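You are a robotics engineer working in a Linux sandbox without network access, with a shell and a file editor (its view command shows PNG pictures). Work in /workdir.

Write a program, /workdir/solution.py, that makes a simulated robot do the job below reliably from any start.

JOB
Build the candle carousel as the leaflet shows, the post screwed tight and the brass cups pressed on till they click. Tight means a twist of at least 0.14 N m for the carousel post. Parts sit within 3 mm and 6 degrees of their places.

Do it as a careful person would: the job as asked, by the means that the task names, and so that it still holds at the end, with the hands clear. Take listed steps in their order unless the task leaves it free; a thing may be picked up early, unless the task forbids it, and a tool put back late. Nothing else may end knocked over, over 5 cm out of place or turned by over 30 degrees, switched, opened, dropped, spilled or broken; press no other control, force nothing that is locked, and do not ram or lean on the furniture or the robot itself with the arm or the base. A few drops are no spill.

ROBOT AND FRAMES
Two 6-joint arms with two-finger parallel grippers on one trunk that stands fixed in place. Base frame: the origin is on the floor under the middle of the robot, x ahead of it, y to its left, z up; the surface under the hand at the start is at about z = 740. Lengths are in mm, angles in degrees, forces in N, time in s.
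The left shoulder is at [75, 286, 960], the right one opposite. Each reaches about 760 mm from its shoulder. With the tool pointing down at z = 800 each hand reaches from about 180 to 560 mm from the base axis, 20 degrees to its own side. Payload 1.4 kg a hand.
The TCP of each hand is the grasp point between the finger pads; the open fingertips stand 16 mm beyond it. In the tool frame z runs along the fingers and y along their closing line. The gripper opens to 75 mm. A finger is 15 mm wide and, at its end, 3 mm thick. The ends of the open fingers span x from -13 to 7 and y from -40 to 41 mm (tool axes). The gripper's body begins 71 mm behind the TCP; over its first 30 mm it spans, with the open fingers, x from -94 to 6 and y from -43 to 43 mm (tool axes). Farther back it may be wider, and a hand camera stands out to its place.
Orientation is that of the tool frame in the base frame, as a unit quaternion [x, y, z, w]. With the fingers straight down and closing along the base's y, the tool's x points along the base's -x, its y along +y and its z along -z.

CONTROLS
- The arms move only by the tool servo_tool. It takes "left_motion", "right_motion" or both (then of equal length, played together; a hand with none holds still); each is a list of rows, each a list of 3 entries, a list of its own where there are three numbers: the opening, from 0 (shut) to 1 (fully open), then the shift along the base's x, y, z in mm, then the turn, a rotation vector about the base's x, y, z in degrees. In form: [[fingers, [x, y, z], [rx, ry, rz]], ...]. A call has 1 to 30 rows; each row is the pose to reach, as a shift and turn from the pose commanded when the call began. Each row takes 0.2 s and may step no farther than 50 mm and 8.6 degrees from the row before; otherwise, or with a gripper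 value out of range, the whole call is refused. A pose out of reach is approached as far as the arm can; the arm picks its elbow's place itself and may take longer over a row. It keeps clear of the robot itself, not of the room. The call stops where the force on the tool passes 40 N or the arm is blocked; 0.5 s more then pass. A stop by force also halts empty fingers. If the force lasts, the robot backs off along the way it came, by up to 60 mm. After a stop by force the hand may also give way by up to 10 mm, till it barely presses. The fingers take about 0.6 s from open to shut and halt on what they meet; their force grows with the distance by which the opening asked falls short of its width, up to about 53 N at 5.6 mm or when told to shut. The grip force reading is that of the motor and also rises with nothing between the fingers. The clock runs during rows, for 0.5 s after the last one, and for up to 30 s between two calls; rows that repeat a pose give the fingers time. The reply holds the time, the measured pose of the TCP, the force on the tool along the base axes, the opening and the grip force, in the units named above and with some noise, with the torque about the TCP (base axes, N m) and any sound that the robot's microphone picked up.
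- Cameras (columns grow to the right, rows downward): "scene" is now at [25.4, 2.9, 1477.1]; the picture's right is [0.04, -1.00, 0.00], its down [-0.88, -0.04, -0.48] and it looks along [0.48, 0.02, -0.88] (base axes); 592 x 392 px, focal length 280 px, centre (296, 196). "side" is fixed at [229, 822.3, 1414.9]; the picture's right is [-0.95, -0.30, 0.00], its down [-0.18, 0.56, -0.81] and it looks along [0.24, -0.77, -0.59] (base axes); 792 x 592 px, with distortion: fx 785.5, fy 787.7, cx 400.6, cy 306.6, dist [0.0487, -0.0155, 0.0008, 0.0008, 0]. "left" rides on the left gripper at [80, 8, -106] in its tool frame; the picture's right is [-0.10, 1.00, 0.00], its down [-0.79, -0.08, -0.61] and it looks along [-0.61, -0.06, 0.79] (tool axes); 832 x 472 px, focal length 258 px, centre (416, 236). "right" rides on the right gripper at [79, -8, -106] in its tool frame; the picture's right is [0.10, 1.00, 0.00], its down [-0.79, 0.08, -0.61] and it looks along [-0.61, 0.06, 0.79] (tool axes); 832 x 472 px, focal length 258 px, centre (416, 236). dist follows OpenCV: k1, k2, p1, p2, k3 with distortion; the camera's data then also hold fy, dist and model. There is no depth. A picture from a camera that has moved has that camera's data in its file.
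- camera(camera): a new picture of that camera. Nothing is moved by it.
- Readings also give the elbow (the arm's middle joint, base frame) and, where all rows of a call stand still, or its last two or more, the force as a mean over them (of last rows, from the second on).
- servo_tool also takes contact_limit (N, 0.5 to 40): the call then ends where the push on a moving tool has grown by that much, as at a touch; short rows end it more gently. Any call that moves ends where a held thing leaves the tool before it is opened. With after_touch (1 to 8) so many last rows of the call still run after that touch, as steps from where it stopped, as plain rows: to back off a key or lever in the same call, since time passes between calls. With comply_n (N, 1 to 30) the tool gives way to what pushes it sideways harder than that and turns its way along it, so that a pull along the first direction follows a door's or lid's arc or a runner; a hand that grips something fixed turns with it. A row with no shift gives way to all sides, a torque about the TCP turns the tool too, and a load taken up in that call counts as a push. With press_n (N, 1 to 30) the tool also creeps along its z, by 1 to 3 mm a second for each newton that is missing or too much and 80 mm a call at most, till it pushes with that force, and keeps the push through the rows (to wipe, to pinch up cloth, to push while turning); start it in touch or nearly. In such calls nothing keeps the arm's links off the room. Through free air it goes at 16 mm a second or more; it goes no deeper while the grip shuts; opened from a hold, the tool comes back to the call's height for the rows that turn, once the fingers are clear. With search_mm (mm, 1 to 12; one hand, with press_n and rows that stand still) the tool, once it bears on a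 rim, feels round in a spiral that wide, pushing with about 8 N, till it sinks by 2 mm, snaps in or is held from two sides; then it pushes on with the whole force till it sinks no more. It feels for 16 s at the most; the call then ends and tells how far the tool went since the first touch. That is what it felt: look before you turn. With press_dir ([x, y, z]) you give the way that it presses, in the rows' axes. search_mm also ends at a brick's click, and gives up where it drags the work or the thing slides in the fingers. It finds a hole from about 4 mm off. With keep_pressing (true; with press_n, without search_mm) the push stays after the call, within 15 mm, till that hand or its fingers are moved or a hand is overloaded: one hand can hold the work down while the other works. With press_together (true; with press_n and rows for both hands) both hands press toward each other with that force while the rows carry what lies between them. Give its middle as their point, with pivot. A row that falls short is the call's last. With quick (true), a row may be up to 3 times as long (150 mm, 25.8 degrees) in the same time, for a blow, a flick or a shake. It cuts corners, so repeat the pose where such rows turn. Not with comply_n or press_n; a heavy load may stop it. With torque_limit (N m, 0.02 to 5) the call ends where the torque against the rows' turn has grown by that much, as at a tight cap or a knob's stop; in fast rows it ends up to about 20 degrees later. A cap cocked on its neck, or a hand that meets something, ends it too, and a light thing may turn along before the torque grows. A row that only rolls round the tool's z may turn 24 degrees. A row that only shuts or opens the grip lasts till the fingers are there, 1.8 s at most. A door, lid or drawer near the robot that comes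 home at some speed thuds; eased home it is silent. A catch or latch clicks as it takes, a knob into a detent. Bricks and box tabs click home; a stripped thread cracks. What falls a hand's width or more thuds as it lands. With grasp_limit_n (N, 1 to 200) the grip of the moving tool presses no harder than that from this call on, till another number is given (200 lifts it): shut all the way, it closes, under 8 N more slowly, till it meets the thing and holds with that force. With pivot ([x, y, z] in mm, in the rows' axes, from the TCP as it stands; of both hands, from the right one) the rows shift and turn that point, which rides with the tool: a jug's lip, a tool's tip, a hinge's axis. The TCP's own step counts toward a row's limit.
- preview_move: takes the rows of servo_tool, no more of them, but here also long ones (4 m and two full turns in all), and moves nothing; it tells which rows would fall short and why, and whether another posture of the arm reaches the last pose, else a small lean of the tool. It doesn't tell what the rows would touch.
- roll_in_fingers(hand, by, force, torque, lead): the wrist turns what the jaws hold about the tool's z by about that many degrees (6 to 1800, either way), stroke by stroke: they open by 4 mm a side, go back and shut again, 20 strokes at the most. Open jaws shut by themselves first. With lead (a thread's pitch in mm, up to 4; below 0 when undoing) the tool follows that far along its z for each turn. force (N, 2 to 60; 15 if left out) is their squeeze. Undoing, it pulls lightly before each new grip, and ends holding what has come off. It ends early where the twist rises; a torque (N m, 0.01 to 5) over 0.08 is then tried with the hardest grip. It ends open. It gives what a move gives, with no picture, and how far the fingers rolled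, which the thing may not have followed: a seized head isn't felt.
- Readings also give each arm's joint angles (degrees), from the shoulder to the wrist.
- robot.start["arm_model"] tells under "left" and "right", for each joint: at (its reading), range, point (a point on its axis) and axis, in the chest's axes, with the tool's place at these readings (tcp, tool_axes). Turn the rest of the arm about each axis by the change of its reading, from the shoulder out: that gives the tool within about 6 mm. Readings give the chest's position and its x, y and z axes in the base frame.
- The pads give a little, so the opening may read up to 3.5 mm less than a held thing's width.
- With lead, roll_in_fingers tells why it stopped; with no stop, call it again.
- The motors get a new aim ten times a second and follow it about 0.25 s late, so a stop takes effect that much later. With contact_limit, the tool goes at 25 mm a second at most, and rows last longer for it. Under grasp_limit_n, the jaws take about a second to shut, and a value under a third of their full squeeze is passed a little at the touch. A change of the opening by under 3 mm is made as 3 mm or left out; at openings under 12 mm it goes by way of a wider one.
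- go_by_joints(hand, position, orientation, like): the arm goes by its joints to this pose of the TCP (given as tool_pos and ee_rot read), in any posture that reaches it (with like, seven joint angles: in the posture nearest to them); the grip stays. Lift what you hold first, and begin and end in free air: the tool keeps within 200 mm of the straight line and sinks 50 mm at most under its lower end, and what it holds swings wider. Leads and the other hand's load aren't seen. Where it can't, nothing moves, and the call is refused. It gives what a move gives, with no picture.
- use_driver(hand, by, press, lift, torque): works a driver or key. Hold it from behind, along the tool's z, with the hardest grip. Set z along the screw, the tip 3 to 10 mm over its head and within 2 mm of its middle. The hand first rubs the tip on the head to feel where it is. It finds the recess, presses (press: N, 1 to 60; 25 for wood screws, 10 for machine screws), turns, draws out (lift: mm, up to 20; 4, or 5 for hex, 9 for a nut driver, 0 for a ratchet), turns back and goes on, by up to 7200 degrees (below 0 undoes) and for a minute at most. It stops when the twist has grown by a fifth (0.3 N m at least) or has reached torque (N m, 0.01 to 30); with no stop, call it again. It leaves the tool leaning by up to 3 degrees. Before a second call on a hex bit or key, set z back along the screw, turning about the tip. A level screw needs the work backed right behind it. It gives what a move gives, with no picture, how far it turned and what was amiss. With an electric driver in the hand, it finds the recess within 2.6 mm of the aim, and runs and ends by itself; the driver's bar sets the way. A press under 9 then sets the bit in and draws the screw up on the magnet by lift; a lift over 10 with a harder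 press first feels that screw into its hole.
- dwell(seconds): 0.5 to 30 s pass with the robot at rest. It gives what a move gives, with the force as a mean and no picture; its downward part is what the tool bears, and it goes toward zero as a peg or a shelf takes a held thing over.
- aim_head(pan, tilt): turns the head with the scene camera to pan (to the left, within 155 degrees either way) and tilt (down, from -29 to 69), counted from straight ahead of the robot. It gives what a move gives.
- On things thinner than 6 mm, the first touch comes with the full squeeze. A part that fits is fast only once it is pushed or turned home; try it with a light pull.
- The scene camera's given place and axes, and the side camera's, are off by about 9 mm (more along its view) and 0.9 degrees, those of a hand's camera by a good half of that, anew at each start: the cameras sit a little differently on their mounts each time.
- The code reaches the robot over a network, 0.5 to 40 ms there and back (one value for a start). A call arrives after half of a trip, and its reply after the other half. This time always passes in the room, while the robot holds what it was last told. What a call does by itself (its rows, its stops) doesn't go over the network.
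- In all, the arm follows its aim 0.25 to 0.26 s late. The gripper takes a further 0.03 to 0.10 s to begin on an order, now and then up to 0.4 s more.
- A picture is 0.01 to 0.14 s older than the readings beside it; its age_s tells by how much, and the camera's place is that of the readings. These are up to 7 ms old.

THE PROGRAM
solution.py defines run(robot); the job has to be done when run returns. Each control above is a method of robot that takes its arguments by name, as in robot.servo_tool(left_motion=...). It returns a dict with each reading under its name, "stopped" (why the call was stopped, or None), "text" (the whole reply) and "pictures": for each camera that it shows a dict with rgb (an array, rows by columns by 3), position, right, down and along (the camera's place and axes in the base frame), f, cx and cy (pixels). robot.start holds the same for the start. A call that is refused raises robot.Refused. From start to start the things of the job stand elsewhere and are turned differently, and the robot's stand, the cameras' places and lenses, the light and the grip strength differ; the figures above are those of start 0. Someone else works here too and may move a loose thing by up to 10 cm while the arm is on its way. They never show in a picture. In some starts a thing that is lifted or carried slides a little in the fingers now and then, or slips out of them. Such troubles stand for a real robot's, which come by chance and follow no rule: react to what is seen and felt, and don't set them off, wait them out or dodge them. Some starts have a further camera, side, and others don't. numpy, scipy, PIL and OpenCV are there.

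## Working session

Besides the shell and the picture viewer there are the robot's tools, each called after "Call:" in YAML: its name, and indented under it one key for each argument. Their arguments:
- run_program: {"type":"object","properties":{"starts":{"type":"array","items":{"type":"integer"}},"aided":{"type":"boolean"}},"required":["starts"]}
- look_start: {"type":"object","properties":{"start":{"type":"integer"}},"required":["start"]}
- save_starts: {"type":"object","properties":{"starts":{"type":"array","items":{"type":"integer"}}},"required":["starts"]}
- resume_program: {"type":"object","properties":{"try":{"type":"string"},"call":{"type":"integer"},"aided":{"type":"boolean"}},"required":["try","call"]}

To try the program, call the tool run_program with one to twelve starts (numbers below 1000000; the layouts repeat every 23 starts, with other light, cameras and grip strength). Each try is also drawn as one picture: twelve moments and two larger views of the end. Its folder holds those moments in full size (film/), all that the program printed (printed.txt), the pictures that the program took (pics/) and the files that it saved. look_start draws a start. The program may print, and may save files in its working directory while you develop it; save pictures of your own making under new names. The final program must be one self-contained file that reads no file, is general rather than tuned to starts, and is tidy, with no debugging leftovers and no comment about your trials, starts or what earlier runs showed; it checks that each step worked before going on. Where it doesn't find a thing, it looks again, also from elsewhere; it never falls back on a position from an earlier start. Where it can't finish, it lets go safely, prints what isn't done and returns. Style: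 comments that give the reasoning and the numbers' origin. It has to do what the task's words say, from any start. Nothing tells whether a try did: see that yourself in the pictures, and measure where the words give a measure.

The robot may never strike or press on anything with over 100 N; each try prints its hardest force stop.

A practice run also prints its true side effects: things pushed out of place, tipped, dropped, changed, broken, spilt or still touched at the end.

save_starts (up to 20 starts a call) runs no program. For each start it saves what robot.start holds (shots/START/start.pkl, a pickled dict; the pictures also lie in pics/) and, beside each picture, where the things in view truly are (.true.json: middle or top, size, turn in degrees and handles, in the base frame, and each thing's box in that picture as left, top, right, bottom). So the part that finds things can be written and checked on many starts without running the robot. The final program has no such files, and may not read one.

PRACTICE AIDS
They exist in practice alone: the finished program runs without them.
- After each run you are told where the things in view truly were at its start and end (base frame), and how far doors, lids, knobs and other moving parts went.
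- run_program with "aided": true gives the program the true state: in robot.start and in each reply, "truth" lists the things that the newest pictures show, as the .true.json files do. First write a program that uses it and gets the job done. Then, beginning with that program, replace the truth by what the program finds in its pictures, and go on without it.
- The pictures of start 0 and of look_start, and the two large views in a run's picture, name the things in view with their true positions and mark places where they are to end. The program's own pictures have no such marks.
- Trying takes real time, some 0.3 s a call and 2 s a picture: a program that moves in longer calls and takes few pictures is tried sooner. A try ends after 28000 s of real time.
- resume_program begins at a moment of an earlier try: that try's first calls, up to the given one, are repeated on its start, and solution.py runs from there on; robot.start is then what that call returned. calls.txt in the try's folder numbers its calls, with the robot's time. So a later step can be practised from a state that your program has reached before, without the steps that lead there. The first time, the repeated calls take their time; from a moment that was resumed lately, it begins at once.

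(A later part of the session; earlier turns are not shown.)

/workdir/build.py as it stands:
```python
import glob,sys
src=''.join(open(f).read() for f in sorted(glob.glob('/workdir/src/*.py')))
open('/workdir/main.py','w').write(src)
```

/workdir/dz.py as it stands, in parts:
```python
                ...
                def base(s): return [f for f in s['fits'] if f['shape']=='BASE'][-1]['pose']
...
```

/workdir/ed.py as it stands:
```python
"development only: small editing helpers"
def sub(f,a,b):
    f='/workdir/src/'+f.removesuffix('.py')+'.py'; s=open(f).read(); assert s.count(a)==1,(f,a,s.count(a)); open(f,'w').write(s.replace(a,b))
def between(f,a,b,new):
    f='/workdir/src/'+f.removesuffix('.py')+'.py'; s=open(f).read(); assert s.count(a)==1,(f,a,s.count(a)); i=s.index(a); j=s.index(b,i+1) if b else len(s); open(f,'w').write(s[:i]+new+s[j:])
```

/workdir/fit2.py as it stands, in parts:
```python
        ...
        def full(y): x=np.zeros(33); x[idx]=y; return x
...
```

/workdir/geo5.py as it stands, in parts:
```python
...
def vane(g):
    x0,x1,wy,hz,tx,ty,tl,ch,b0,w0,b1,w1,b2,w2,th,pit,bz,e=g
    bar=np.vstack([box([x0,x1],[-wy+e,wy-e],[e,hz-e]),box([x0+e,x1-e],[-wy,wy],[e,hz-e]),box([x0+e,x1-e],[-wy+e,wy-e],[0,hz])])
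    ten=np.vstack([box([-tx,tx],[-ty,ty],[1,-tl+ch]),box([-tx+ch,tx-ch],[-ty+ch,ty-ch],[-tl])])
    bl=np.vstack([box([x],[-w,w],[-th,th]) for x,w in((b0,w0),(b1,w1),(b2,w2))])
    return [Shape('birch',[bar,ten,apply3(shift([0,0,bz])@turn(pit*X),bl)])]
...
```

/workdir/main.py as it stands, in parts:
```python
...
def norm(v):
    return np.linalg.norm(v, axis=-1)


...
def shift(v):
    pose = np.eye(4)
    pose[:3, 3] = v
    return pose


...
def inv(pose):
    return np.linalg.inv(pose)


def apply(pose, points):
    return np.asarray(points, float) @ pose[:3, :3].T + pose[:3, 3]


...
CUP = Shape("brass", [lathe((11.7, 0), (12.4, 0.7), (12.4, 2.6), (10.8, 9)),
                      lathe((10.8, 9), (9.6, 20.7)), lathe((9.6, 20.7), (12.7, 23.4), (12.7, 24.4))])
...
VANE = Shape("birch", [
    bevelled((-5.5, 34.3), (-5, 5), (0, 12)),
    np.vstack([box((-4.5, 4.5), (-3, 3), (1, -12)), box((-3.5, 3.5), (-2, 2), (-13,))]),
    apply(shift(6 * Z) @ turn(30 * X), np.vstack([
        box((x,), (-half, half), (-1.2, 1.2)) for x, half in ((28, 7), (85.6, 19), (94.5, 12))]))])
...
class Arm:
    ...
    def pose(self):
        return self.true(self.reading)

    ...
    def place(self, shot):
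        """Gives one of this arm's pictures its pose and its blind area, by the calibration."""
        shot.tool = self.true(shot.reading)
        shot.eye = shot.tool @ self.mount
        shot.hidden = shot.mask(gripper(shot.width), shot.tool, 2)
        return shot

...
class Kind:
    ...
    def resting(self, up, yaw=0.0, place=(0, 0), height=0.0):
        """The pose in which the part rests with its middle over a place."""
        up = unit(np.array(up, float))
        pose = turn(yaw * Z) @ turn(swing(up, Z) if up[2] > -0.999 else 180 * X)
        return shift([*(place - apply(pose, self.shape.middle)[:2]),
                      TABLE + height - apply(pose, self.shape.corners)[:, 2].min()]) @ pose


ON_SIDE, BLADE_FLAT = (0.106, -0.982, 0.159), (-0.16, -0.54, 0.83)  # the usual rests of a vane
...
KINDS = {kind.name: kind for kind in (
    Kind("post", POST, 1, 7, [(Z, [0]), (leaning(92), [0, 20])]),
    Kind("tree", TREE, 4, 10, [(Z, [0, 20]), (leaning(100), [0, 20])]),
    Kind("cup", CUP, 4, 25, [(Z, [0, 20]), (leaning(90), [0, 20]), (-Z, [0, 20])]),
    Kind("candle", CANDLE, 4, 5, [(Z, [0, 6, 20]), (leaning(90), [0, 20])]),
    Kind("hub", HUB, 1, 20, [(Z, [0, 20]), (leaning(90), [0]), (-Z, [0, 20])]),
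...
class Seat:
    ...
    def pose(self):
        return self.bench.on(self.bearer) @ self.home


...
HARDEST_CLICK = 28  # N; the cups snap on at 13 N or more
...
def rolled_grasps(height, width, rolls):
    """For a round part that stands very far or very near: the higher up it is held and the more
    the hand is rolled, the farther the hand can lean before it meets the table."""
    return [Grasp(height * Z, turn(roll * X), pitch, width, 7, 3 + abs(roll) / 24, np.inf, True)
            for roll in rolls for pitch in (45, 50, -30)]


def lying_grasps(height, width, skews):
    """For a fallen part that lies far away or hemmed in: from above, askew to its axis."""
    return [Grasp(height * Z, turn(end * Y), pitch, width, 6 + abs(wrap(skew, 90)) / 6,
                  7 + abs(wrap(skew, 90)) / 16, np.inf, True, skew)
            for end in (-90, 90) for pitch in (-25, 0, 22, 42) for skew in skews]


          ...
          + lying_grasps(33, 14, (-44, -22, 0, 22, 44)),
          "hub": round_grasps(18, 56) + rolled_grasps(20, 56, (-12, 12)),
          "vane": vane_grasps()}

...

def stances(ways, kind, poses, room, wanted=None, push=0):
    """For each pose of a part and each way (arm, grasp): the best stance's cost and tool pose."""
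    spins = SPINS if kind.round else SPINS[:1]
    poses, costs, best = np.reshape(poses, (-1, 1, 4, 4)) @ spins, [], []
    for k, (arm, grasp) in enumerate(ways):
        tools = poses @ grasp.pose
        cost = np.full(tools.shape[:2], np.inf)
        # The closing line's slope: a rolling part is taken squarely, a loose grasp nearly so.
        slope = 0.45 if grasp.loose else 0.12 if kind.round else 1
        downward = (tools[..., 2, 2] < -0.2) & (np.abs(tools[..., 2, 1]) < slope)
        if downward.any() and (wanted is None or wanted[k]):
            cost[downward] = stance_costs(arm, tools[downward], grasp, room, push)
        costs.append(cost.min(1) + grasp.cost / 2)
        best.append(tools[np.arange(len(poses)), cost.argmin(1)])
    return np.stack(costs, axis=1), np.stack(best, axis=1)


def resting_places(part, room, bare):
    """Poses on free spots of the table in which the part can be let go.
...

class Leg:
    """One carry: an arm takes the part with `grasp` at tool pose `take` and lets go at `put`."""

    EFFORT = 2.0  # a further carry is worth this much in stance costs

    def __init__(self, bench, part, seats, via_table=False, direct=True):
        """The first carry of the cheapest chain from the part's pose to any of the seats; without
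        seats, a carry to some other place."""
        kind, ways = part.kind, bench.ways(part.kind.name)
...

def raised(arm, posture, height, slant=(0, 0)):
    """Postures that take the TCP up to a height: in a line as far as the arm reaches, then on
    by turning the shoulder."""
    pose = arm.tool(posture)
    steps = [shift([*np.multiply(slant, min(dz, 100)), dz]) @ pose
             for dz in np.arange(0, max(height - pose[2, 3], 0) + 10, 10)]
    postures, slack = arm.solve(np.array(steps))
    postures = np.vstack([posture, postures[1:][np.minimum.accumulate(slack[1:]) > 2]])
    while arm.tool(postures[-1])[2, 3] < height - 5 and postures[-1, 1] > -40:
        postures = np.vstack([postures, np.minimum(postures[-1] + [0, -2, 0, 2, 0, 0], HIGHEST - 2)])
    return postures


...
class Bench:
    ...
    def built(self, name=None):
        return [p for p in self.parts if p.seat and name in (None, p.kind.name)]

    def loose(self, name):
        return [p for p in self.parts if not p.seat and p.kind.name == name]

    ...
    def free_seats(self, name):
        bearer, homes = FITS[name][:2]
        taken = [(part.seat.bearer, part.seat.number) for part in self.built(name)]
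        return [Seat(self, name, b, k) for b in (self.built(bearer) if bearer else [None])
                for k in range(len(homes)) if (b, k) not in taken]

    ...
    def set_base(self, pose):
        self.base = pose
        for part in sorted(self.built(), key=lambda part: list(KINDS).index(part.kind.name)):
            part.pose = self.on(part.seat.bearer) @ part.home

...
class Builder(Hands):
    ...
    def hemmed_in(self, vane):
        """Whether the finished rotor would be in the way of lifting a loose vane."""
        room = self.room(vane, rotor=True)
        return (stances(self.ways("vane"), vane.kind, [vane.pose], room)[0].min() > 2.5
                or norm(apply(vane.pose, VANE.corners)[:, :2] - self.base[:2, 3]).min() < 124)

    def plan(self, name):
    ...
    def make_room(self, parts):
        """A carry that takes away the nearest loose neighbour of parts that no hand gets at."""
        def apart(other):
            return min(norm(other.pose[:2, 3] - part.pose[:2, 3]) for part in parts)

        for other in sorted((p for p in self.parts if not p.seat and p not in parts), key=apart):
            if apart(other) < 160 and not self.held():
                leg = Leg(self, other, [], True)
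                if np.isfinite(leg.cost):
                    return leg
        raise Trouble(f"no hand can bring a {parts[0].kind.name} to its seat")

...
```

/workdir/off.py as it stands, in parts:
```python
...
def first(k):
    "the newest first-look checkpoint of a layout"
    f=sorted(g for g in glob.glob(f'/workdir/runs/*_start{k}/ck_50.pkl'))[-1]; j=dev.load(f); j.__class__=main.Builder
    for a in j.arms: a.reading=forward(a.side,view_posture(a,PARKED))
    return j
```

```bash
cd /workdir && export OMP_NUM_THREADS=1 OPENBLAS_NUM_THREADS=1 && cat > e.py <<'E'
from ed import *
sub('h_plan','def stances(ways, kind, poses, room, wanted=None, push=0):','def stances(ways, kind, poses, room, push=0):')
sub('h_plan','''    for k, (arm, grasp) in enumerate(ways):
        tools = poses''','''    for arm, grasp in ways:
        tools = poses''')
sub('h_plan','if downward.any() and (wanted is None or wanted[k]):','if downward.any():')
between('h_plan','class Leg:','def raised(','''def worth_trying(ways, part, room, loose_too):
    """Indices of ways to plan with: of the many loose grasps only the easiest few."""
    firm = [k for k, (_, grasp) in enumerate(ways) if not grasp.loose]
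    if not loose_too:
        return firm
    ease = stances(ways, part.kind, [part.pose], room)[0][0] + part.failures
    return firm + [k for k in ease.argsort() if ways[k][1].loose and np.isfinite(ease[k])][:40]


class Leg:
    """One carry: an arm takes the part with `grasp` at tool pose `take` and lets go at `put`."""

    EFFORT = 2.0  # a further carry is worth this much in stance costs

    def __init__(self, bench, part, seats, via_table=False, direct=True):
        """The first carry of the cheapest chain from the part's pose to any of the seats; without
        seats, a carry to some other place."""
        kind, held, ways = part.kind, part in bench.held(), bench.ways(part.kind.name)
        room, later = bench.room(part), bench.room(part, rotor=not kind.round)
        tried = [part.choice] * held + worth_trying(ways, part, room, via_table and not held)
        ways, failures = [ways[k] for k in tried], part.failures[tried]
        places, risks, settles = [], 0, []
        if via_table:
            places, risks, settles = resting_places(part, later, bench.bare)
        poses = [part.pose, *(seat.pose for seat in seats), *places]
        first_place = 1 + len(seats)

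        def everywhere(ways, failures):
            costs, tools = map(np.concatenate, zip(
                stances(ways, kind, poses[:1], room),
                stances(ways, kind, poses[1:first_place], room, HARDEST_CLICK * (kind.shape is CUP)),
                stances(ways, kind, places, later)))
            costs[:first_place] += failures
            costs[1:first_place] += [grasp.awkward for _, grasp in ways]
            return costs, tools

        costs, tools = everywhere(ways, failures)
        if bench.built("vane"):  # the rotor may turn, so reaching under it is a risk
            costs[0] += 6 * np.isinf(stances(ways, kind, poses[:1], later)[0][0])
        to_go = np.r_[np.inf, np.zeros(len(seats)), np.full(len(places), np.inf)]
        for _ in range(3 * via_table):
            onward = costs[first_place:] + (costs + to_go[:, None]).min(0) + self.EFFORT
            to_go[first_place:] = onward.min(1)[settles] + risks
        to_go[1:first_place] = 0 if direct else np.inf
        if via_table and not seats:
            to_go[1:] = risks + 20 * (norm(places[:, :2, 3] - part.pose[:2, 3]) < 80)
        best = 0 if held else (costs[0] + (costs + to_go[:, None]).min(0)).argmin()
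        self.part, self.choice, (self.arm, self.grasp) = part, tried[best], ways[best]
        costs, tools = costs[:, best], tools[:, best]
        if held:
            # It goes on as it now lies in the fingers; any place is better than none.
            actual = copy.copy(self.grasp)
            actual.pose, actual.loose = inv(part.held), kind.round and actual.loose
            new_costs, new_tools = (v[:, 0] for v in everywhere([(self.arm, actual)], failures[0]))
            tools = np.where(np.isfinite(new_costs)[:, None, None], new_tools, tools)
            costs = np.r_[0, np.minimum(new_costs, costs + 60)[1:]]
            to_go[first_place:] = np.minimum(to_go[first_place:], 50)
        goal = (costs + to_go).argmin()
        self.cost = costs[0] + costs[goal] + to_go[goal] + self.EFFORT
        self.take, self.put, self.goal = tools[0], tools[goal], poses[goal]
        self.seat = seats[goal - 1] if 0 < goal < first_place else None
        self.rest = places[settles[goal - first_place]] if goal >= first_place else self.goal


''')
sub('k_job','''        """A carry that takes away the nearest loose neighbour of parts that no hand gets at."""''','''        """For parts that find no way to a seat: a carry that takes one of them to a better place,
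        or else takes away its nearest loose neighbour."""''')
sub('k_job','''p for p in self.parts if not p.seat and p not in parts)''','''p for p in self.parts if not p.seat and p is not self.last)''')
sub('k_job','''        room = self.room(vane, rotor=True)
        return (stances(self.ways("vane"), vane.kind, [vane.pose], room)[0].min() > 2.5
                or norm(apply(vane.pose, VANE.corners)[:, :2] - self.base[:2, 3]).min() < 124)
''','''        apart = norm(apply(vane.pose, VANE.corners)[:, :2] - self.base[:2, 3]).min()
        room = self.room(vane, rotor=True)
        return apart < 124 or apart < 260 and stances(
            self.ways("vane"), vane.kind, [vane.pose], room)[0].min() > 2.5
''')
E
python e.py && python build.py &&  (timeout 570 python vp.py 15 16 22 11 12 > o1.txt 2>&1 & timeout 570 python vp.py 17 19 13 14 21 > o2.txt 2>&1; wait); cat o1.txt o2.txt | cut -c1-420
```

```text
15 [400 -37] trr1>5.6 trr6>4.9 cur30>7.8 cur1>6.5 hur21>7.6 v5l1=6.0 v0l21>8.3 v0r15>5.5 v1r13>9.6 v1r15>6.5 T-100 v4l8>5.3 v2l23>10.4 v2r17>7.1 107s
16 [ 448 -103] por7>4.7 cur6=4.6 cur8>5.6 v0r13>8.2 v2r556>11.0 v5l317>15.0 v1r20>10.5 v1r7>5.9 T60 v5l16>8.0 v5l3>5.0 T60 v0r15>5.2 T60 v3l10>5.4 T60 v4l54>11.1 87s
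22 [407 -24] trr6>5.7 cul7>5.0 v5l4=4.2 v1l20>7.5 v4l8>6.2 T-30 v0l20>8.0 v2l16>18.1 v2r20>14.7 v2r9=11.3 69s
11 [465 -57] por8>4.9 S-33,0 trl8=8.2 cur7>5.0 cur7>5.0 hul6=4.4 v1r14>7.6 v2l15>9.3 v2l3>6.4 v2r4=4.0 T-40 v4l15>9.6 v4r4=5.6 v5l7>14.2 v5r9=11.3 v0l199>20.2 v0l15>14.3 v0r9=11.5 v3l78>20.5 v3l10=12.7 107s
12 [450 151] pol7>4.7 trl2=4.3 trl2=4.4 trr5>4.7 cur6=4.6 cul6=4.8 car27>4.3 car4>4.3 v0l23>11.1 v0r15>6.4 v1l19>8.5 v1l2=4.7 T-30 v3l22>9.1 v3r15>6.3 T-60 v2l77>11.3 80s
17 [465  44] por6=4.4 S-33,0 trr2=4.0 trl5>4.8 trr26>7.8 trr23>11.1 trr2=5.5 cur7>5.0 car27>4.3 car5>4.3 v5l4=4.1 T40 v2l4=4.1 v1l20>14.1 v1l9=11.2 v0l23>17.3 v0l20>14.1 v0l9=11.4 v4l348>22.8 v4l20>15.5 v4r10=12.6 93s
19 [312  40] S33,0 trr2=4.3 cur30>8.7 v1l21>8.8 v1l15>5.9 v5l15>5.9 v2l78>11.4 v0l80>11.6 T30 v3l79>11.4 73s
13 [ 449 -102] por7>4.7 trr6>5.0 cur22>9.0 v0l21>7.5 v0r15>4.8 v2l9>5.2 v4l9>6.1 v5l10>6.9 v5r2=4.2 T40 v1l23>9.2 v1r15>5.9 T60 v3l107>11.0 76s
14 [442  48] trr4>4.9 trr7>6.0 cur7>4.9 cur22>8.7 car27>4.3 car27>4.3 v0l22>9.6 v0r15>6.8 v0l4=4.1 T50 v1r15>12.7 v1l4=4.0 T60 v2l21>9.4 v2r15>6.8 v2l4=4.0 T60 v3l21>9.2 v3r15>6.8 v3l4=4.0 T50 v4l15>9.8 v4r15>6.9 v4l4=4.2 90s
21 [465  45] por6=4.4 S-33,0 trr3=4.2 trr4>4.9 trl8>7.5 cul7>5.0 car27>4.3 car4>4.3 v4l4=4.2 T40 v1l15>6.8 v1l4=4.0 v2l1=11.7 v5l15>16.5 v5r9>13.5 v5l9=11.1 T-90 v0l16>7.7 v0l4=4.2 73s
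```

```bash
cd /workdir && export OMP_NUM_THREADS=1 OPENBLAS_NUM_THREADS=1 && cat > cov.py <<'E'
from off import *
import sys
j=first(16); j.clutter=j.clutter[:0]; names=list(KINDS)
xs=[700,670,640,610,580,550,250,220,195]; ys=range(420,-421,-70)
for name in sys.argv[1:]:
    j=first(16); j.clutter=j.clutter[:0]
    for n in names[:names.index(name)]:
        for p in j.loose(n): s=j.free_seats(n)[0]; p.seat=s; p.home=s.home if n!='post' else shift(20*Z); j.set_base(j.base)
    j.parts=j.built(); room=j.room(); K=KINDS[name]; rows=[]
    for x in xs:
        row=[]
        for up,yaws in ([(Z,[0])]+[(K.rests[1][0],range(0,360,40))] if K.round else [(ON_SIDE,range(0,360,40)),(BLADE_FLAT,range(0,360,40))]):
            P=[K.resting(up,a,(x,y)) for y in ys for a in yaws]; c=stances(j.ways(name),K,P,room)[0].min(1).reshape(len(ys),-1)
            row.append(''.join('.' if np.isfinite(r).all() else str(int(np.isfinite(r).sum())) for r in c))
        rows.append('%d '%x+'  '.join(row))
    print(name); print('\n'.join(rows),flush=True)
E
(timeout 570 python cov.py post tree cup > o1.txt 2>&1 & timeout 570 python cov.py candle hub vane > o2.txt 2>&1; wait); paste o1.txt o2.txt
```

```text
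post	candle
700 .............  8..862027...8	700 ......0......  ....70028....
670 .............  .....638.....	670 .............  ......27.....
640 .............  .............	640 .............  .............
610 .............  .............	610 .............  .............
580 .............  .............	580 .............  .............
550 .............  .......78....	550 .............  .......03....
250 .............  .............	250 .............  .............
220 .............  .88.......88.	220 .............  .............
195 .............  .88888888888.	195 .............  .88888888888.
tree	hub
700 ......0......  .....503.....	700 ......0......  4554221145554
670 .............  ......78.....	670 .............  5656531235665
640 .............  .............	640 .............  7787755546887
610 .............  .............	610 .............  7..87865358.7
580 .............  .............	580 .............  ....8752258..
550 .............  .......88....	550 .............  .....761378..
250 .............  .............	250 .............  7667787766667
220 .............  .8.........8.	220 .............  6667776777666
195 .............  .88888888888.	195 .............  5444444444445
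cup	vane
700 ......0......  .....105.....	700 8.88850588.88  ....8533.....
670 .............  ......7......	670 ....8858.....  ......7......
640 .............  .............	640 .....8.8.....  .............
610 .............  .............	610 .............  .............
580 .............  .............	580 .......78....  .......8.....
550 .............  .......6.....	550 .......35....  .......56....
250 .............  .............	250 .............  .............
220 .............  .............	220 .88888888888.  .88......888.
195 .............  .88888888888.	195 8666678666668  .8888.888888.
```

```bash
cd /workdir && cat > e.py <<'E'
from ed import *
sub('h_plan','''rolled_grasps(20, 56, (-12, 12)),''','''rolled_grasps(20, 56, (-12, 12))
          + lying_grasps(18, 56, (0,)),''')
E
python e.py && python build.py && cat solution.py
```

```text
import sys; sys.path.insert(0,'/workdir')
import dev
def run(robot): dev.go(robot)
```

Call:
run_program:
  starts: [61,62,41,43,44,45]

```text
start 61: the program ran to its end; ended at 1863 s after 1132 calls; force stops 0; side effects: none; picture: runs/044_start61/film.png
truly, at the start (base frame, mm): carousel base middle [402.0, -39.0, 757.0], turned -90.0 degrees; red taper candle middle [438.0, -268.0, 785.0], turned -83.0 degrees; wax fir tree middle [219.0, -129.0, 768.0], turned -82.0 degrees; red taper candle middle [444.0, -313.0, 785.0], turned -83.0 degrees; wax fir tree middle [555.0, -267.0, 768.0], turned -63.0 degrees; red taper candle middle [450.0, -358.0, 785.0], turned -83.0 degrees; wax fir tree middle [255.0, -406.0, 768.0], turned -21.0 degrees; red taper candle middle [456.0, -402.0, 785.0], turned -83.0 degrees; wax fir tree middle [634.0, -339.0, 768.0], turned -50.0 degrees; rotor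 hub middle [200.0, 57.0, 755.0], turned 6.0 degrees; rotor vane middle [293.0, 106.0, 750.0], turned 169.0 degrees; rotor vane middle [440.0, 246.0, 764.0], turned 90.0 degrees; rotor vane middle [590.0, 252.0, 750.0], turned 152.0 degrees; rotor vane middle [384.0, 128.0, 764.0], turned -90.0 degrees; rotor vane middle [321.0, 204.0, 750.0], turned -102.0 degrees; rotor vane middle [523.0, 160.0, 762.0], turned 58.0 degrees
truly, at the end (base frame, mm): carousel base middle [403.0, -38.0, 757.0], turned -90.0 degrees; red taper candle middle [404.0, -116.0, 811.0], turned -57.0 degrees; wax fir tree middle [364.0, 0.0, 783.0], turned -92.0 degrees; red taper candle middle [325.0, -39.0, 811.0], turned -23.0 degrees; wax fir tree middle [365.0, -76.0, 783.0], turned 23.0 degrees; red taper candle middle [481.0, -38.0, 811.0], turned -55.0 degrees; wax fir tree middle [441.0, -76.0, 783.0], turned 40.0 degrees; red taper candle middle [403.0, 40.0, 811.0], turned -13.0 degrees; wax fir tree middle [441.0, 0.0, 783.0], turned 47.0 degrees; rotor hub middle [403.0, -38.0, 903.0], turned -12.0 degrees; rotor vane middle [466.0, -52.0, 918.0], turned -12.0 degrees; rotor vane middle [340.0, -25.0, 918.0], turned 168.0 degrees; rotor vane middle [383.0, 23.0, 918.0], turned 108.0 degrees; rotor vane middle [360.0, -86.0, 918.0], turned -132.0 degrees; rotor vane middle [422.0, -99.0, 918.0], turned -72.0 degrees; rotor vane middle [446.0, 9.0, 918.0], turned 48.0 degrees
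Trouble: a tree does not go into its seat
Trouble: a cup is not where it was
Trouble: something keeps the fingers from a hub
built [1, 4, 4, 4, 1, 6]

start 62: the program ran to its end; ended at 1677 s after 959 calls; force stops 0; side effects: none; picture: runs/044_start62/film.png
truly, at the start (base frame, mm): carousel base middle [450.0, -105.0, 757.0], turned -90.0 degrees; red taper candle middle [536.0, -285.0, 785.0], turned -95.0 degrees; wax fir tree middle [248.0, -248.0, 768.0], turned -3.0 degrees; red taper candle middle [532.0, -329.0, 785.0], turned -95.0 degrees; wax fir tree middle [261.0, -135.0, 768.0], turned 0.0 degrees; red taper candle middle [528.0, -374.0, 785.0], turned -95.0 degrees; wax fir tree middle [462.0, -366.0, 768.0], turned -173.0 degrees; red taper candle middle [524.0, -419.0, 785.0], turned -95.0 degrees; wax fir tree middle [413.0, -261.0, 768.0], turned 133.0 degrees; rotor hub middle [450.0, 69.0, 755.0], turned -80.0 degrees; rotor vane middle [590.0, -50.0, 750.0], turned 102.0 degrees; rotor vane middle [559.0, 226.0, 764.0], turned 91.0 degrees; rotor vane middle [615.0, 227.0, 764.0], turned 91.0 degrees; rotor vane middle [287.0, 45.0, 750.0], turned -29.0 degrees; rotor vane middle [358.0, 207.0, 750.0], turned -4.0 degrees; rotor vane middle [621.0, 67.0, 750.0], turned -97.0 degrees
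truly, at the end (base frame, mm): carousel base middle [450.0, -105.0, 757.0], turned -89.0 degrees; red taper candle middle [372.0, -107.0, 811.0], turned -84.0 degrees; wax fir tree middle [488.0, -66.0, 783.0], turned 21.0 degrees; red taper candle middle [528.0, -104.0, 811.0], turned -126.0 degrees; wax fir tree middle [411.0, -68.0, 783.0], turned 26.0 degrees; red taper candle middle [449.0, -27.0, 811.0], turned -7.0 degrees; wax fir tree middle [413.0, -144.0, 783.0], turned -160.0 degrees; red taper candle middle [452.0, -183.0, 811.0], turned -31.0 degrees; wax fir tree middle [489.0, -142.0, 783.0], turned 133.0 degrees; rotor hub middle [451.0, -105.0, 903.0], turned -18.0 degrees; rotor vane middle [437.0, -42.0, 918.0], turned 102.0 degrees; rotor vane middle [464.0, -168.0, 918.0], turned -78.0 degrees; rotor vane middle [403.0, -148.0, 918.0], turned -138.0 degrees; rotor vane middle [498.0, -62.0, 918.0], turned 42.0 degrees; rotor vane middle [390.0, -85.0, 918.0], turned 162.0 degrees; rotor vane middle [512.0, -125.0, 918.0], turned -18.0 degrees
Trouble: a vane slipped out of the right hand
built [1, 4, 4, 4, 1, 6]

start 41: the program ran to its end; ended at 1626 s after 998 calls; force stops 0; side effects: none; picture: runs/044_start41/film.png
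truly, at the start (base frame, mm): carousel base middle [450.0, -5.0, 757.0], turned -90.0 degrees; red taper candle middle [500.0, -185.0, 785.0], turned -100.0 degrees; wax fir tree middle [563.0, -160.0, 768.0], turned -105.0 degrees; red taper candle middle [492.0, -230.0, 785.0], turned -100.0 degrees; wax fir tree middle [594.0, -257.0, 768.0], turned -121.0 degrees; red taper candle middle [484.0, -274.0, 785.0], turned -100.0 degrees; wax fir tree middle [294.0, -133.0, 768.0], turned -19.0 degrees; red taper candle middle [477.0, -318.0, 785.0], turned -100.0 degrees; wax fir tree middle [380.0, -202.0, 768.0], turned -103.0 degrees; rotor hub middle [266.0, 105.0, 755.0], turned 80.0 degrees; rotor vane middle [596.0, 1.0, 750.0], turned -103.0 degrees; rotor vane middle [661.0, 309.0, 750.0], turned -59.0 degrees; rotor vane middle [296.0, 285.0, 750.0], turned 179.0 degrees; rotor vane middle [403.0, 159.0, 750.0], turned -157.0 degrees; rotor vane middle [496.0, 201.0, 764.0], turned -90.0 degrees; rotor vane middle [552.0, 201.0, 764.0], turned -90.0 degrees
truly, at the end (base frame, mm): carousel base middle [451.0, -5.0, 757.0], turned -90.0 degrees; red taper candle middle [373.0, -5.0, 811.0], turned -69.0 degrees; wax fir tree middle [414.0, -43.0, 783.0], turned 53.0 degrees; red taper candle middle [529.0, -4.0, 811.0], turned -83.0 degrees; wax fir tree middle [489.0, 34.0, 783.0], turned -1.0 degrees; red taper candle middle [451.0, -83.0, 811.0], turned -67.0 degrees; wax fir tree middle [412.0, 33.0, 783.0], turned 42.0 degrees; red taper candle middle [451.0, 73.0, 811.0], turned -29.0 degrees; wax fir tree middle [490.0, -43.0, 783.0], turned 163.0 degrees; rotor hub middle [451.0, -5.0, 903.0], turned 130.0 degrees; rotor vane middle [411.0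, 45.0, 918.0], turned 130.0 degrees; rotor vane middle [492.0, -54.0, 918.0], turned -50.0 degrees; rotor vane middle [514.0, 6.0, 918.0], turned 10.0 degrees; rotor vane middle [388.0, -15.0, 918.0], turned -170.0 degrees; rotor vane middle [429.0, -65.0, 918.0], turned -110.0 degrees; rotor vane middle [474.0, 55.0, 918.0], turned 70.0 degrees
built [1, 4, 4, 4, 1, 6]

start 43: the program ran to its end; ended at 2177 s after 1227 calls; force stops 0; side effects: none; picture: runs/044_start43/film.png
truly, at the start (base frame, mm): carousel base middle [402.0, -45.0, 757.0], turned -93.0 degrees; red taper candle middle [389.0, -232.0, 785.0], turned -89.0 degrees; wax fir tree middle [543.0, -144.0, 768.0], turned -175.0 degrees; red taper candle middle [389.0, -277.0, 785.0], turned -89.0 degrees; wax fir tree middle [481.0, -335.0, 768.0], turned -92.0 degrees; red taper candle middle [390.0, -322.0, 785.0], turned -89.0 degrees; wax fir tree middle [224.0, -256.0, 768.0], turned -127.0 degrees; red taper candle middle [390.0, -367.0, 785.0], turned -89.0 degrees; wax fir tree middle [327.0, -341.0, 768.0], turned 132.0 degrees; rotor hub middle [250.0, 242.0, 755.0], turned -158.0 degrees; rotor vane middle [241.0, 52.0, 750.0], turned -99.0 degrees; rotor vane middle [468.0, 271.0, 764.0], turned 82.0 degrees; rotor vane middle [523.0, 263.0, 764.0], turned 82.0 degrees; rotor vane middle [328.0, 274.0, 750.0], turned 75.0 degrees; rotor vane middle [346.0, 99.0, 750.0], turned 156.0 degrees; rotor vane middle [506.0, 147.0, 764.0], turned -98.0 degrees
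truly, at the end (base frame, mm): carousel base middle [402.0, -45.0, 757.0], turned -93.0 degrees; red taper candle middle [480.0, -49.0, 811.0], turned -113.0 degrees; wax fir tree middle [443.0, -9.0, 783.0], turned 0.0 degrees; red taper candle middle [398.0, -123.0, 811.0], turned -120.0 degrees; wax fir tree middle [438.0, -85.0, 783.0], turned -82.0 degrees; red taper candle middle [325.0, -41.0, 811.0], turned -20.0 degrees; wax fir tree middle [362.0, -81.0, 783.0], turned 99.0 degrees; red taper candle middle [406.0, 33.0, 811.0], turned 7.0 degrees; wax fir tree middle [366.0, -5.0, 783.0], turned -49.0 degrees; rotor hub middle [402.0, -45.0, 903.0], turned -106.0 degrees; rotor vane middle [357.0, 0.0, 918.0], turned 134.0 degrees; rotor vane middle [385.0, -107.0, 918.0], turned -106.0 degrees; rotor vane middle [340.0, -61.0, 918.0], turned -166.0 degrees; rotor vane middle [420.0, 16.0, 918.0], turned 74.0 degrees; rotor vane middle [447.0, -91.0, 918.0], turned -46.0 degrees; rotor vane middle [465.0, -30.0, 918.0], turned 14.0 degrees
Trouble: a hub slipped out of the left hand
Trouble: the post is not where it was
Trouble: the post is not where it was
Trouble: the base is not where it was
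Trouble: the base is not where it was
Trouble: the base is not where it was
Trouble: the base is not where it was
Trouble: the base is not where it was
Trouble: the base is not where it was
built [1, 4, 4, 4, 1, 6]

start 44: the program ran to its end; ended at 1473 s after 930 calls; force stops 0; side effects: wk wick2 tipped; wk wick2 was pushed out of place; picture: runs/044_start44/film.png
truly, at the start (base frame, mm): carousel base middle [500.0, 45.0, 757.0], turned -90.0 degrees; red taper candle middle [473.0, -114.0, 785.0], turned -80.0 degrees; wax fir tree middle [674.0, 28.0, 768.0], turned 152.0 degrees; red taper candle middle [481.0, -159.0, 785.0], turned -80.0 degrees; wax fir tree middle [561.0, -146.0, 768.0], turned 13.0 degrees; red taper candle middle [488.0, -203.0, 785.0], turned -80.0 degrees; wax fir tree middle [394.0, -185.0, 768.0], turned -116.0 degrees; red taper candle middle [496.0, -247.0, 785.0], turned -80.0 degrees; wax fir tree middle [309.0, -296.0, 768.0], turned -12.0 degrees; rotor hub middle [362.0, 229.0, 755.0], turned 48.0 degrees; rotor vane middle [484.0, 346.0, 764.0], turned 90.0 degrees; rotor vane middle [540.0, 346.0, 764.0], turned 90.0 degrees; rotor vane middle [660.0, 402.0, 750.0], turned 21.0 degrees; rotor vane middle [484.0, 228.0, 764.0], turned -90.0 degrees; rotor vane middle [632.0, 205.0, 750.0], turned -16.0 degrees; rotor vane middle [369.0, 341.0, 750.0], turned 105.0 degrees
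truly, at the end (base frame, mm): carousel base middle [465.0, 45.0, 757.0], turned -87.0 degrees; red taper candle middle [469.0, -33.0, 811.0], turned -112.0 degrees; wax fir tree middle [416.0, 85.0, 783.0], turned -79.0 degrees; red taper candle middle [388.0, 41.0, 811.0], turned -65.0 degrees; wax fir tree middle [502.0, 84.0, 783.0], turned 78.0 degrees; red taper candle middle [462.0, 123.0, 811.0], turned -19.0 degrees; wax fir tree middle [428.0, 5.0, 783.0], turned 102.0 degrees; red taper candle middle [543.0, 48.0, 811.0], turned -15.0 degrees; wax fir tree middle [505.0, 9.0, 783.0], turned -92.0 degrees; rotor hub middle [465.0, 45.0, 903.0], turned 30.0 degrees; rotor vane middle [410.0, 77.0, 918.0], turned 150.0 degrees; rotor vane middle [466.0, -19.0, 918.0], turned -90.0 degrees; rotor vane middle [465.0, 109.0, 918.0], turned 90.0 degrees; rotor vane middle [521.0, 13.0, 918.0], turned -30.0 degrees; rotor vane middle [410.0, 12.0, 918.0], turned -150.0 degrees; rotor vane middle [521.0, 78.0, 918.0], turned 30.0 degrees
built [1, 4, 4, 4, 1, 6]

start 45: the program ran to its end; ended at 2067 s after 1061 calls; force stops 0; side effects: cr cup1 on the floor; picture: runs/044_start45/film.png
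truly, at the start (base frame, mm): carousel base middle [410.0, -27.0, 757.0], turned -92.0 degrees; red taper candle middle [534.0, -192.0, 785.0], turned -89.0 degrees; wax fir tree middle [384.0, -331.0, 768.0], turned -95.0 degrees; red taper candle middle [534.0, -237.0, 785.0], turned -89.0 degrees; wax fir tree middle [613.0, -85.0, 768.0], turned 157.0 degrees; red taper candle middle [535.0, -282.0, 785.0], turned -89.0 degrees; wax fir tree middle [242.0, -99.0, 768.0], turned -25.0 degrees; red taper candle middle [535.0, -327.0, 785.0], turned -89.0 degrees; wax fir tree middle [309.0, -344.0, 768.0], turned -164.0 degrees; rotor hub middle [297.0, 159.0, 755.0], turned 159.0 degrees; rotor vane middle [433.0, 305.0, 764.0], turned 90.0 degrees; rotor vane middle [436.0, 129.0, 750.0], turned -161.0 degrees; rotor vane middle [545.0, 306.0, 764.0], turned 90.0 degrees; rotor vane middle [299.0, 343.0, 750.0], turned 82.0 degrees; rotor vane middle [691.0, 261.0, 750.0], turned -40.0 degrees; rotor vane middle [545.0, 188.0, 764.0], turned -90.0 degrees
truly, at the end (base frame, mm): carousel base middle [410.0, -27.0, 757.0], turned -92.0 degrees; red taper candle middle [534.0, -192.0, 785.0], turned -89.0 degrees; wax fir tree middle [447.0, -66.0, 783.0], turned -98.0 degrees; red taper candle middle [534.0, -237.0, 785.0], turned -89.0 degrees; wax fir tree middle [450.0, 10.0, 783.0], turned -142.0 degrees; red taper candle middle [535.0, -282.0, 785.0], turned -89.0 degrees; wax fir tree middle [371.0, -64.0, 783.0], turned -51.0 degrees; red taper candle middle [535.0, -327.0, 785.0], turned -89.0 degrees; wax fir tree middle [373.0, 12.0, 783.0], turned -67.0 degrees; rotor hub middle [297.0, 159.0, 755.0], turned 159.0 degrees; rotor vane middle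 [433.0, 305.0, 764.0], turned 90.0 degrees; rotor vane middle [436.0, 129.0, 750.0], turned -161.0 degrees; rotor vane middle [545.0, 306.0, 764.0], turned 90.0 degrees; rotor vane middle [299.0, 343.0, 750.0], turned 82.0 degrees; rotor vane middle [691.0, 261.0, 750.0], turned -40.0 degrees; rotor vane middle [545.0, 188.0, 764.0], turned -90.0 degrees
Trouble: a cup slipped out of the right hand
Trouble: a cup slipped out of the right hand
Trouble: no loose cup is in sight
Trouble: no loose cup is in sight
Trouble: no loose cup is in sight
Trouble: no loose cup is in sight
Trouble: no loose cup is in sight
Trouble: no loose cup is in sight
Trouble: no loose cup is in sight
Trouble: no loose cup is in sight
Trouble: no loose cup is in sight
Trouble: no loose cup is in sight
Trouble: no loose cup is in sight
stopped [1, 4, 3, 0, 0, 0]
```

```bash
cd /workdir && ls && wc -l src/*.py && ls runs | tail -30
```

```text
__pycache__
build.py
cap.txt
col.py
cov.py
cs.py
cz.py
dev.py
dz.py
dz2.py
dz3.py
e.py
ed.py
exp1.py
exp2.py
exp3.py
exp4.py
exp5.py
f3.py
f4.py
f5.py
f6.py
f7.py
fallback_043.py
fing.py
fit0.py
fit1.py
fit2.py
fl.py
fm.py
fr.py
geo.py
geo1.py
geo2.py
geo3.py
geo4.py
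geo5.py
geo6.py
hv.py
hy.py
hy2.py
jl.py
k1.py
k2.py
kin0.py
lg.py
lg2.py
main.py
mg.py
mon.txt
nr.py
o1.txt
o2.txt
o5.py
off.py
pf.py
pics
pr.py
prof.out
rec.py
resume.txt
rp.py
runs
see.py
shots
solution.py
src
src_036
src_039
src_043
start0
stub.py
sv.py
t.py
t2.py
t3.py
t4.py
tg.py
tr.sh
trk.py
truth.py
ts.py
u.py
u2.py
u3.py
v
vp.py
vw.py
   109 src/a_frames.py
   149 src/b_shapes.py
   258 src/c_vision.py
   269 src/d_arm.py
   109 src/e_calibrate.py
   192 src/f_parts.py
   166 src/g_world.py
   318 src/h_plan.py
   234 src/i_bench.py
   274 src/j_handle.py
   296 src/k_job.py
  2374 total
036_start1
036_start13
036_start17
036_start19
036_start6
037_start1
037_start17
037_start19
038_start24
038_start40
038_start42
039_start23
039_start25
039_start27
039_start28
039_start32
039_start33
040_start34
040_start35
040_start37
041_start35
042_start35
043_start38
043_start39
044_start41
044_start43
044_start44
044_start45
044_start61
044_start62
```

```bash
cd /workdir && cat src/a_frames.py src/b_shapes.py
```

```text
"""Builds the candle carousel in the leaflet's order: post, trees, cups, candles, hub, vanes.

The motors' readings miss the true hand by degrees, so everything rests on the hand cameras:
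the arms are first calibrated on the carousel's base, every part is found by fitting its shape
to pictures, and each part is steered onto its seat with both of them in one picture.
Lengths are in mm, angles in degrees, and a pose is a 4 x 4 matrix.
"""
import copy
import itertools
import re
from functools import cache, cached_property

import cv2
import numpy as np
from scipy import ndimage
from scipy.optimize import least_squares
from scipy.spatial import ConvexHull, cKDTree
from scipy.spatial.transform import Rotation


class Trouble(Exception):
    """One attempt at a step went wrong; the caller may look again and retry."""


# ---------------------------------------------------------------------------------------------
# Poses
# ---------------------------------------------------------------------------------------------

X, Y, Z = np.eye(3)
TABLE = 740.0


def norm(v):
    return np.linalg.norm(v, axis=-1)


def unit(v):
    return v / np.maximum(norm(v), 1e-9)[..., None]


def wrap(angle, period=360.0):
    return (angle + period / 2) % period - period / 2


def ramp(x, zero, one):
    return np.clip((x - zero) / (one - zero), 0, 1)


def shift(v):
    pose = np.eye(4)
    pose[:3, 3] = v
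    return pose


def turn(rotvec, about=(0, 0, 0)):
    pose = np.eye(4)
    pose[:3, :3] = cv2.Rodrigues(np.radians(np.asarray(rotvec, float)))[0]
    pose[:3, 3] = about - pose[:3, :3] @ about
    return pose


def twist(step, about):
    """A turn by step[3:] about a point, then a shift by step[:3]."""
    return shift(step[:3]) @ turn(step[3:], about)


def inv(pose):
    return np.linalg.inv(pose)


def apply(pose, points):
    return np.asarray(points, float) @ pose[:3, :3].T + pose[:3, 3]


def ride(poses, points):
    """Points as each of several poses carries them."""
    return np.c_[points[:, :3], np.ones(len(points))] @ poses[..., :3, :].swapaxes(-1, -2)


def rotvec(pose):
    return Rotation.from_matrix(pose[..., :3, :3]).as_rotvec(degrees=True)


def gap(to, start, point=(0, 0, 0)):
    """The twist from one pose to another, about a point given in the body's own frame."""
    return np.r_[apply(to, point) - apply(start, point), rotvec(to @ inv(start))]


def heading(v):
    return np.degrees(np.arctan2(v[1], v[0]))


def angle_between(a, b):
    return np.degrees(np.arctan2(norm(np.cross(a, b)), np.dot(a, b)))


def tilt(pose):
    return angle_between(pose[:3, 2], Z)


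def swing(a, b):
    """The shortest rotation vector that takes direction a to direction b."""
    return unit(np.cross(a, b)) * angle_between(a, b)


def tool_pose(position, yaw=0.0, pitch=0.0, roll=0.0):
    """Fingers down, the camera looking along yaw; pitch leans the fingertips that way."""
    return (shift(position) @ turn(yaw * Z) @ turn(roll * X) @ turn(-pitch * Y)
            @ np.diag([-1.0, 1, -1, 1]))


# ---------------------------------------------------------------------------------------------
# Shapes. All sizes were measured in close pictures. A round part's origin is the middle of its
# underside, with z along its axis.
# ---------------------------------------------------------------------------------------------

def circle(radius, height, count=32, centre=(0, 0)):
    a = np.radians(np.arange(count) * 360 / count)
    return np.c_[centre[0] + radius * np.cos(a), centre[1] + radius * np.sin(a),
                 np.full(count, float(height))]


def lathe(*profile, count=32, centre=(0, 0)):
    """A convex turned piece, from (radius, height) pairs."""
    return np.vstack([circle(r, z, count, centre) for r, z in profile])


def box(xs, ys, zs):
    return np.array(list(itertools.product(xs, ys, zs)), float)


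def polar(radius, angle):
    return radius * np.array([np.cos(np.radians(angle)), np.sin(np.radians(angle))])


class Shape:
    """A union of convex pieces in one colour, perhaps with dark holes that open upwards.

    A `tip` is a thin piece in another colour: it is not looked for, but it is in the way.
    """

    def __init__(self, colour, pieces, mouths=None, tip=np.zeros((0, 3))):
        self.colour, self.pieces, self.mouths, self.tip = colour, pieces, mouths, tip
        self.corners = np.vstack(pieces)
        self.middle = (self.corners.min(0) + self.corners.max(0)) / 2
        self.above, self.within = -np.inf, np.inf  # edges count above this z and within this x

    def sunk(self, depth, within=np.inf):
        """The same shape with its foot that deep in a hole, where no camera sees it."""
        shape = copy.copy(self)
        shape.above, shape.within = self.corners[:, 2].min() + depth, within
        return shape

    @cached_property
    def planes(self):
        return [np.unique(ConvexHull(piece).equations.round(4), axis=0) for piece in self.pieces]

    def distance(self, points):
        """From each point to the shape (a little short near corners); negative inside."""
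        return np.min([(points @ p[:, :3].T + p[:, 3]).max(1) for p in self.planes], axis=0)

    def scatter(self, nearest, farthest, count):
        """Evenly spread points whose distance from the shape lies in a range."""
        points = np.random.default_rng(0).uniform(self.corners.min(0) - farthest,
                                                  self.corners.max(0) + farthest, (40000, 3))
        distance = self.distance(points)
        points = points[(distance > nearest) & (distance < farthest)]
        chosen, apart = [], np.full(len(points), np.inf)
        for _ in range(count):
            chosen.append(points[apart.argmax()])
            apart = np.minimum(apart, norm(points - chosen[-1]))
        return np.array(chosen)

    @cached_property
    def core(self):
        return self.scatter(-99, -0.8, 60)

    @cached_property
    def halo(self):
        return self.scatter(4, 8, 80)

    @cached_property
    def skin(self):
        """Points about 4 mm apart on the surface, for checking clearance."""
        area = sum(ConvexHull(piece).area for piece in self.pieces)
        return np.vstack([self.tip, self.scatter(-1.5, 0.3, min(int(area / 16), 2500))])


class Group:
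    """Shapes that move as one body: the first in its own frame, the others at poses on it."""

    def __init__(self, shape, others):
        self.middle, self.first, self.others = shape.middle, shape, others


def round_mouths(radius, height, centres, count=24):
    return (np.vstack([circle(radius, height, count, c) for c in centres]),
            np.vstack([circle(1, 0, count) for _ in centres]))


def slot_mouths(x0, x1, y, height, poses):
    t, one = np.linspace(0.15, 0.85, 5), np.ones(5)
    points = np.vstack([np.c_[x0 + (x1 - x0) * t, s * y * one, height * one] for s in (-1, 1)]
                       + [np.c_[x * one, y * (2 * t - 1), height * one] for x in (x0, x1)])
    outward = np.repeat([-Y, Y, -X, X], 5, axis=0)
    return (np.vstack([apply(pose, points) for pose in poses]),
            np.vstack([outward @ pose[:3, :3].T for pose in poses]))


def bevelled(xs, ys, zs, bevel=0.6):
    inner = [np.add(span, (bevel, -bevel)) for span in (xs, ys, zs)]
    return np.vstack([box(xs, *inner[1:]), box(inner[0], ys, inner[2]), box(*inner[:2], zs)])


def fingers(width):
    """Both fingers in the tool frame. A station is z, near x, far x and thickness."""
    stations = [(16, 6.5, -3.9, 2.8), (12, 5.6, -7.9, 3.4), (0, 6.8, -18.2, 5.4),
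                (-12, 6.8, -25.4, 7.8), (-30, 6.8, -33.3, 15.4), (-55, 6.8, -52, 25.8)]
    pieces = []
    for side in (-1, 1):
        rings = [np.array([[near, 0, z], [far, 0, z], [near, t, z], [far, min(t, 3 + t / 5), z]])
                 * [1, side, 1] + side * width / 2 * Y for z, near, far, t in stations]
        pieces += [np.vstack(rings[a:b]) for a, b in ((0, 3), (2, 4), (3, 5), (4, 6))]
    return Shape("dark", pieces)


def gripper(width):
    """All of the hand that its own camera sees: fingers, their sliders and the body."""
    slider = width / 2 + 28
    return Shape("dark", fingers(width).pieces + [box((-70, 8), (-slider, slider), (-72, -55)),
                                                  box((-94, 10), (-50, 50), (-125, -62))])


HOLES = [polar(54, 45 + 90 * k) for k in range(4)]
PINS = [polar(78, 90 * k) for k in range(4)]
BASE = Shape("brown", [lathe((98, 0), (100, 2.2), (100, 17), (97, 20), count=96)],
             round_mouths(8.4, 19, HOLES))
PIN = Shape("brass", [lathe((3.9, 0), (3.9, 4), (3.1, 6.1), count=16)])
POST = Shape("beech", [lathe((13, 0), (14, 1), (14, 31), (9, 39)), lathe((9, 39), (7.9, 113.5)),
                       lathe((7.9, 113.5), (10.9, 120.5), (10.9, 123.5))],
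             tip=lathe((6, 125), (3, 131), (3, 138), (3, 145), count=4))
TREE = Shape("green", [lathe((7, 0), (8, 1), (8, 8.5)),
                       lathe((14.3, 8.5), (14.3, 15.7), (9.3, 25.7)),
                       lathe((11.7, 25.7), (11.7, 30.6), (5.9, 38.1)),
                       lathe((8.1, 38.1), (8.1, 39.6), (0.8, 54.2))])
CUP = Shape("brass", [lathe((11.7, 0), (12.4, 0.7), (12.4, 2.6), (10.8, 9)),
                      lathe((10.8, 9), (9.6, 20.7)), lathe((9.6, 20.7), (12.7, 23.4), (12.7, 24.4))])
CANDLE = Shape("red", [lathe((6.3, 0), (7, 0.7), (7, 59.5), (2.6, 69.5))],
               tip=lathe((1, 78), count=2))
SLOTS = [turn(60 * k * Z) for k in range(6)]
HUB = Shape("red", [lathe((16, 0), (28, 5), (28, 30.3), (27.3, 31), count=64)])
SLOTTED_HUB = Shape("red", HUB.pieces, slot_mouths(14.8, 24.15, 3.15, 29.9, SLOTS))
# A vane's origin is where the tenon leaves the bar; x runs out to the blade, the tenon along -z.
VANE = Shape("birch", [
    bevelled((-5.5, 34.3), (-5, 5), (0, 12)),
    np.vstack([box((-4.5, 4.5), (-3, 3), (1, -12)), box((-3.5, 3.5), (-2, 2), (-13,))]),
    apply(shift(6 * Z) @ turn(30 * X), np.vstack([
        box((x,), (-half, half), (-1.2, 1.2)) for x, half in ((28, 7), (85.6, 19), (94.5, 12))]))])
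```

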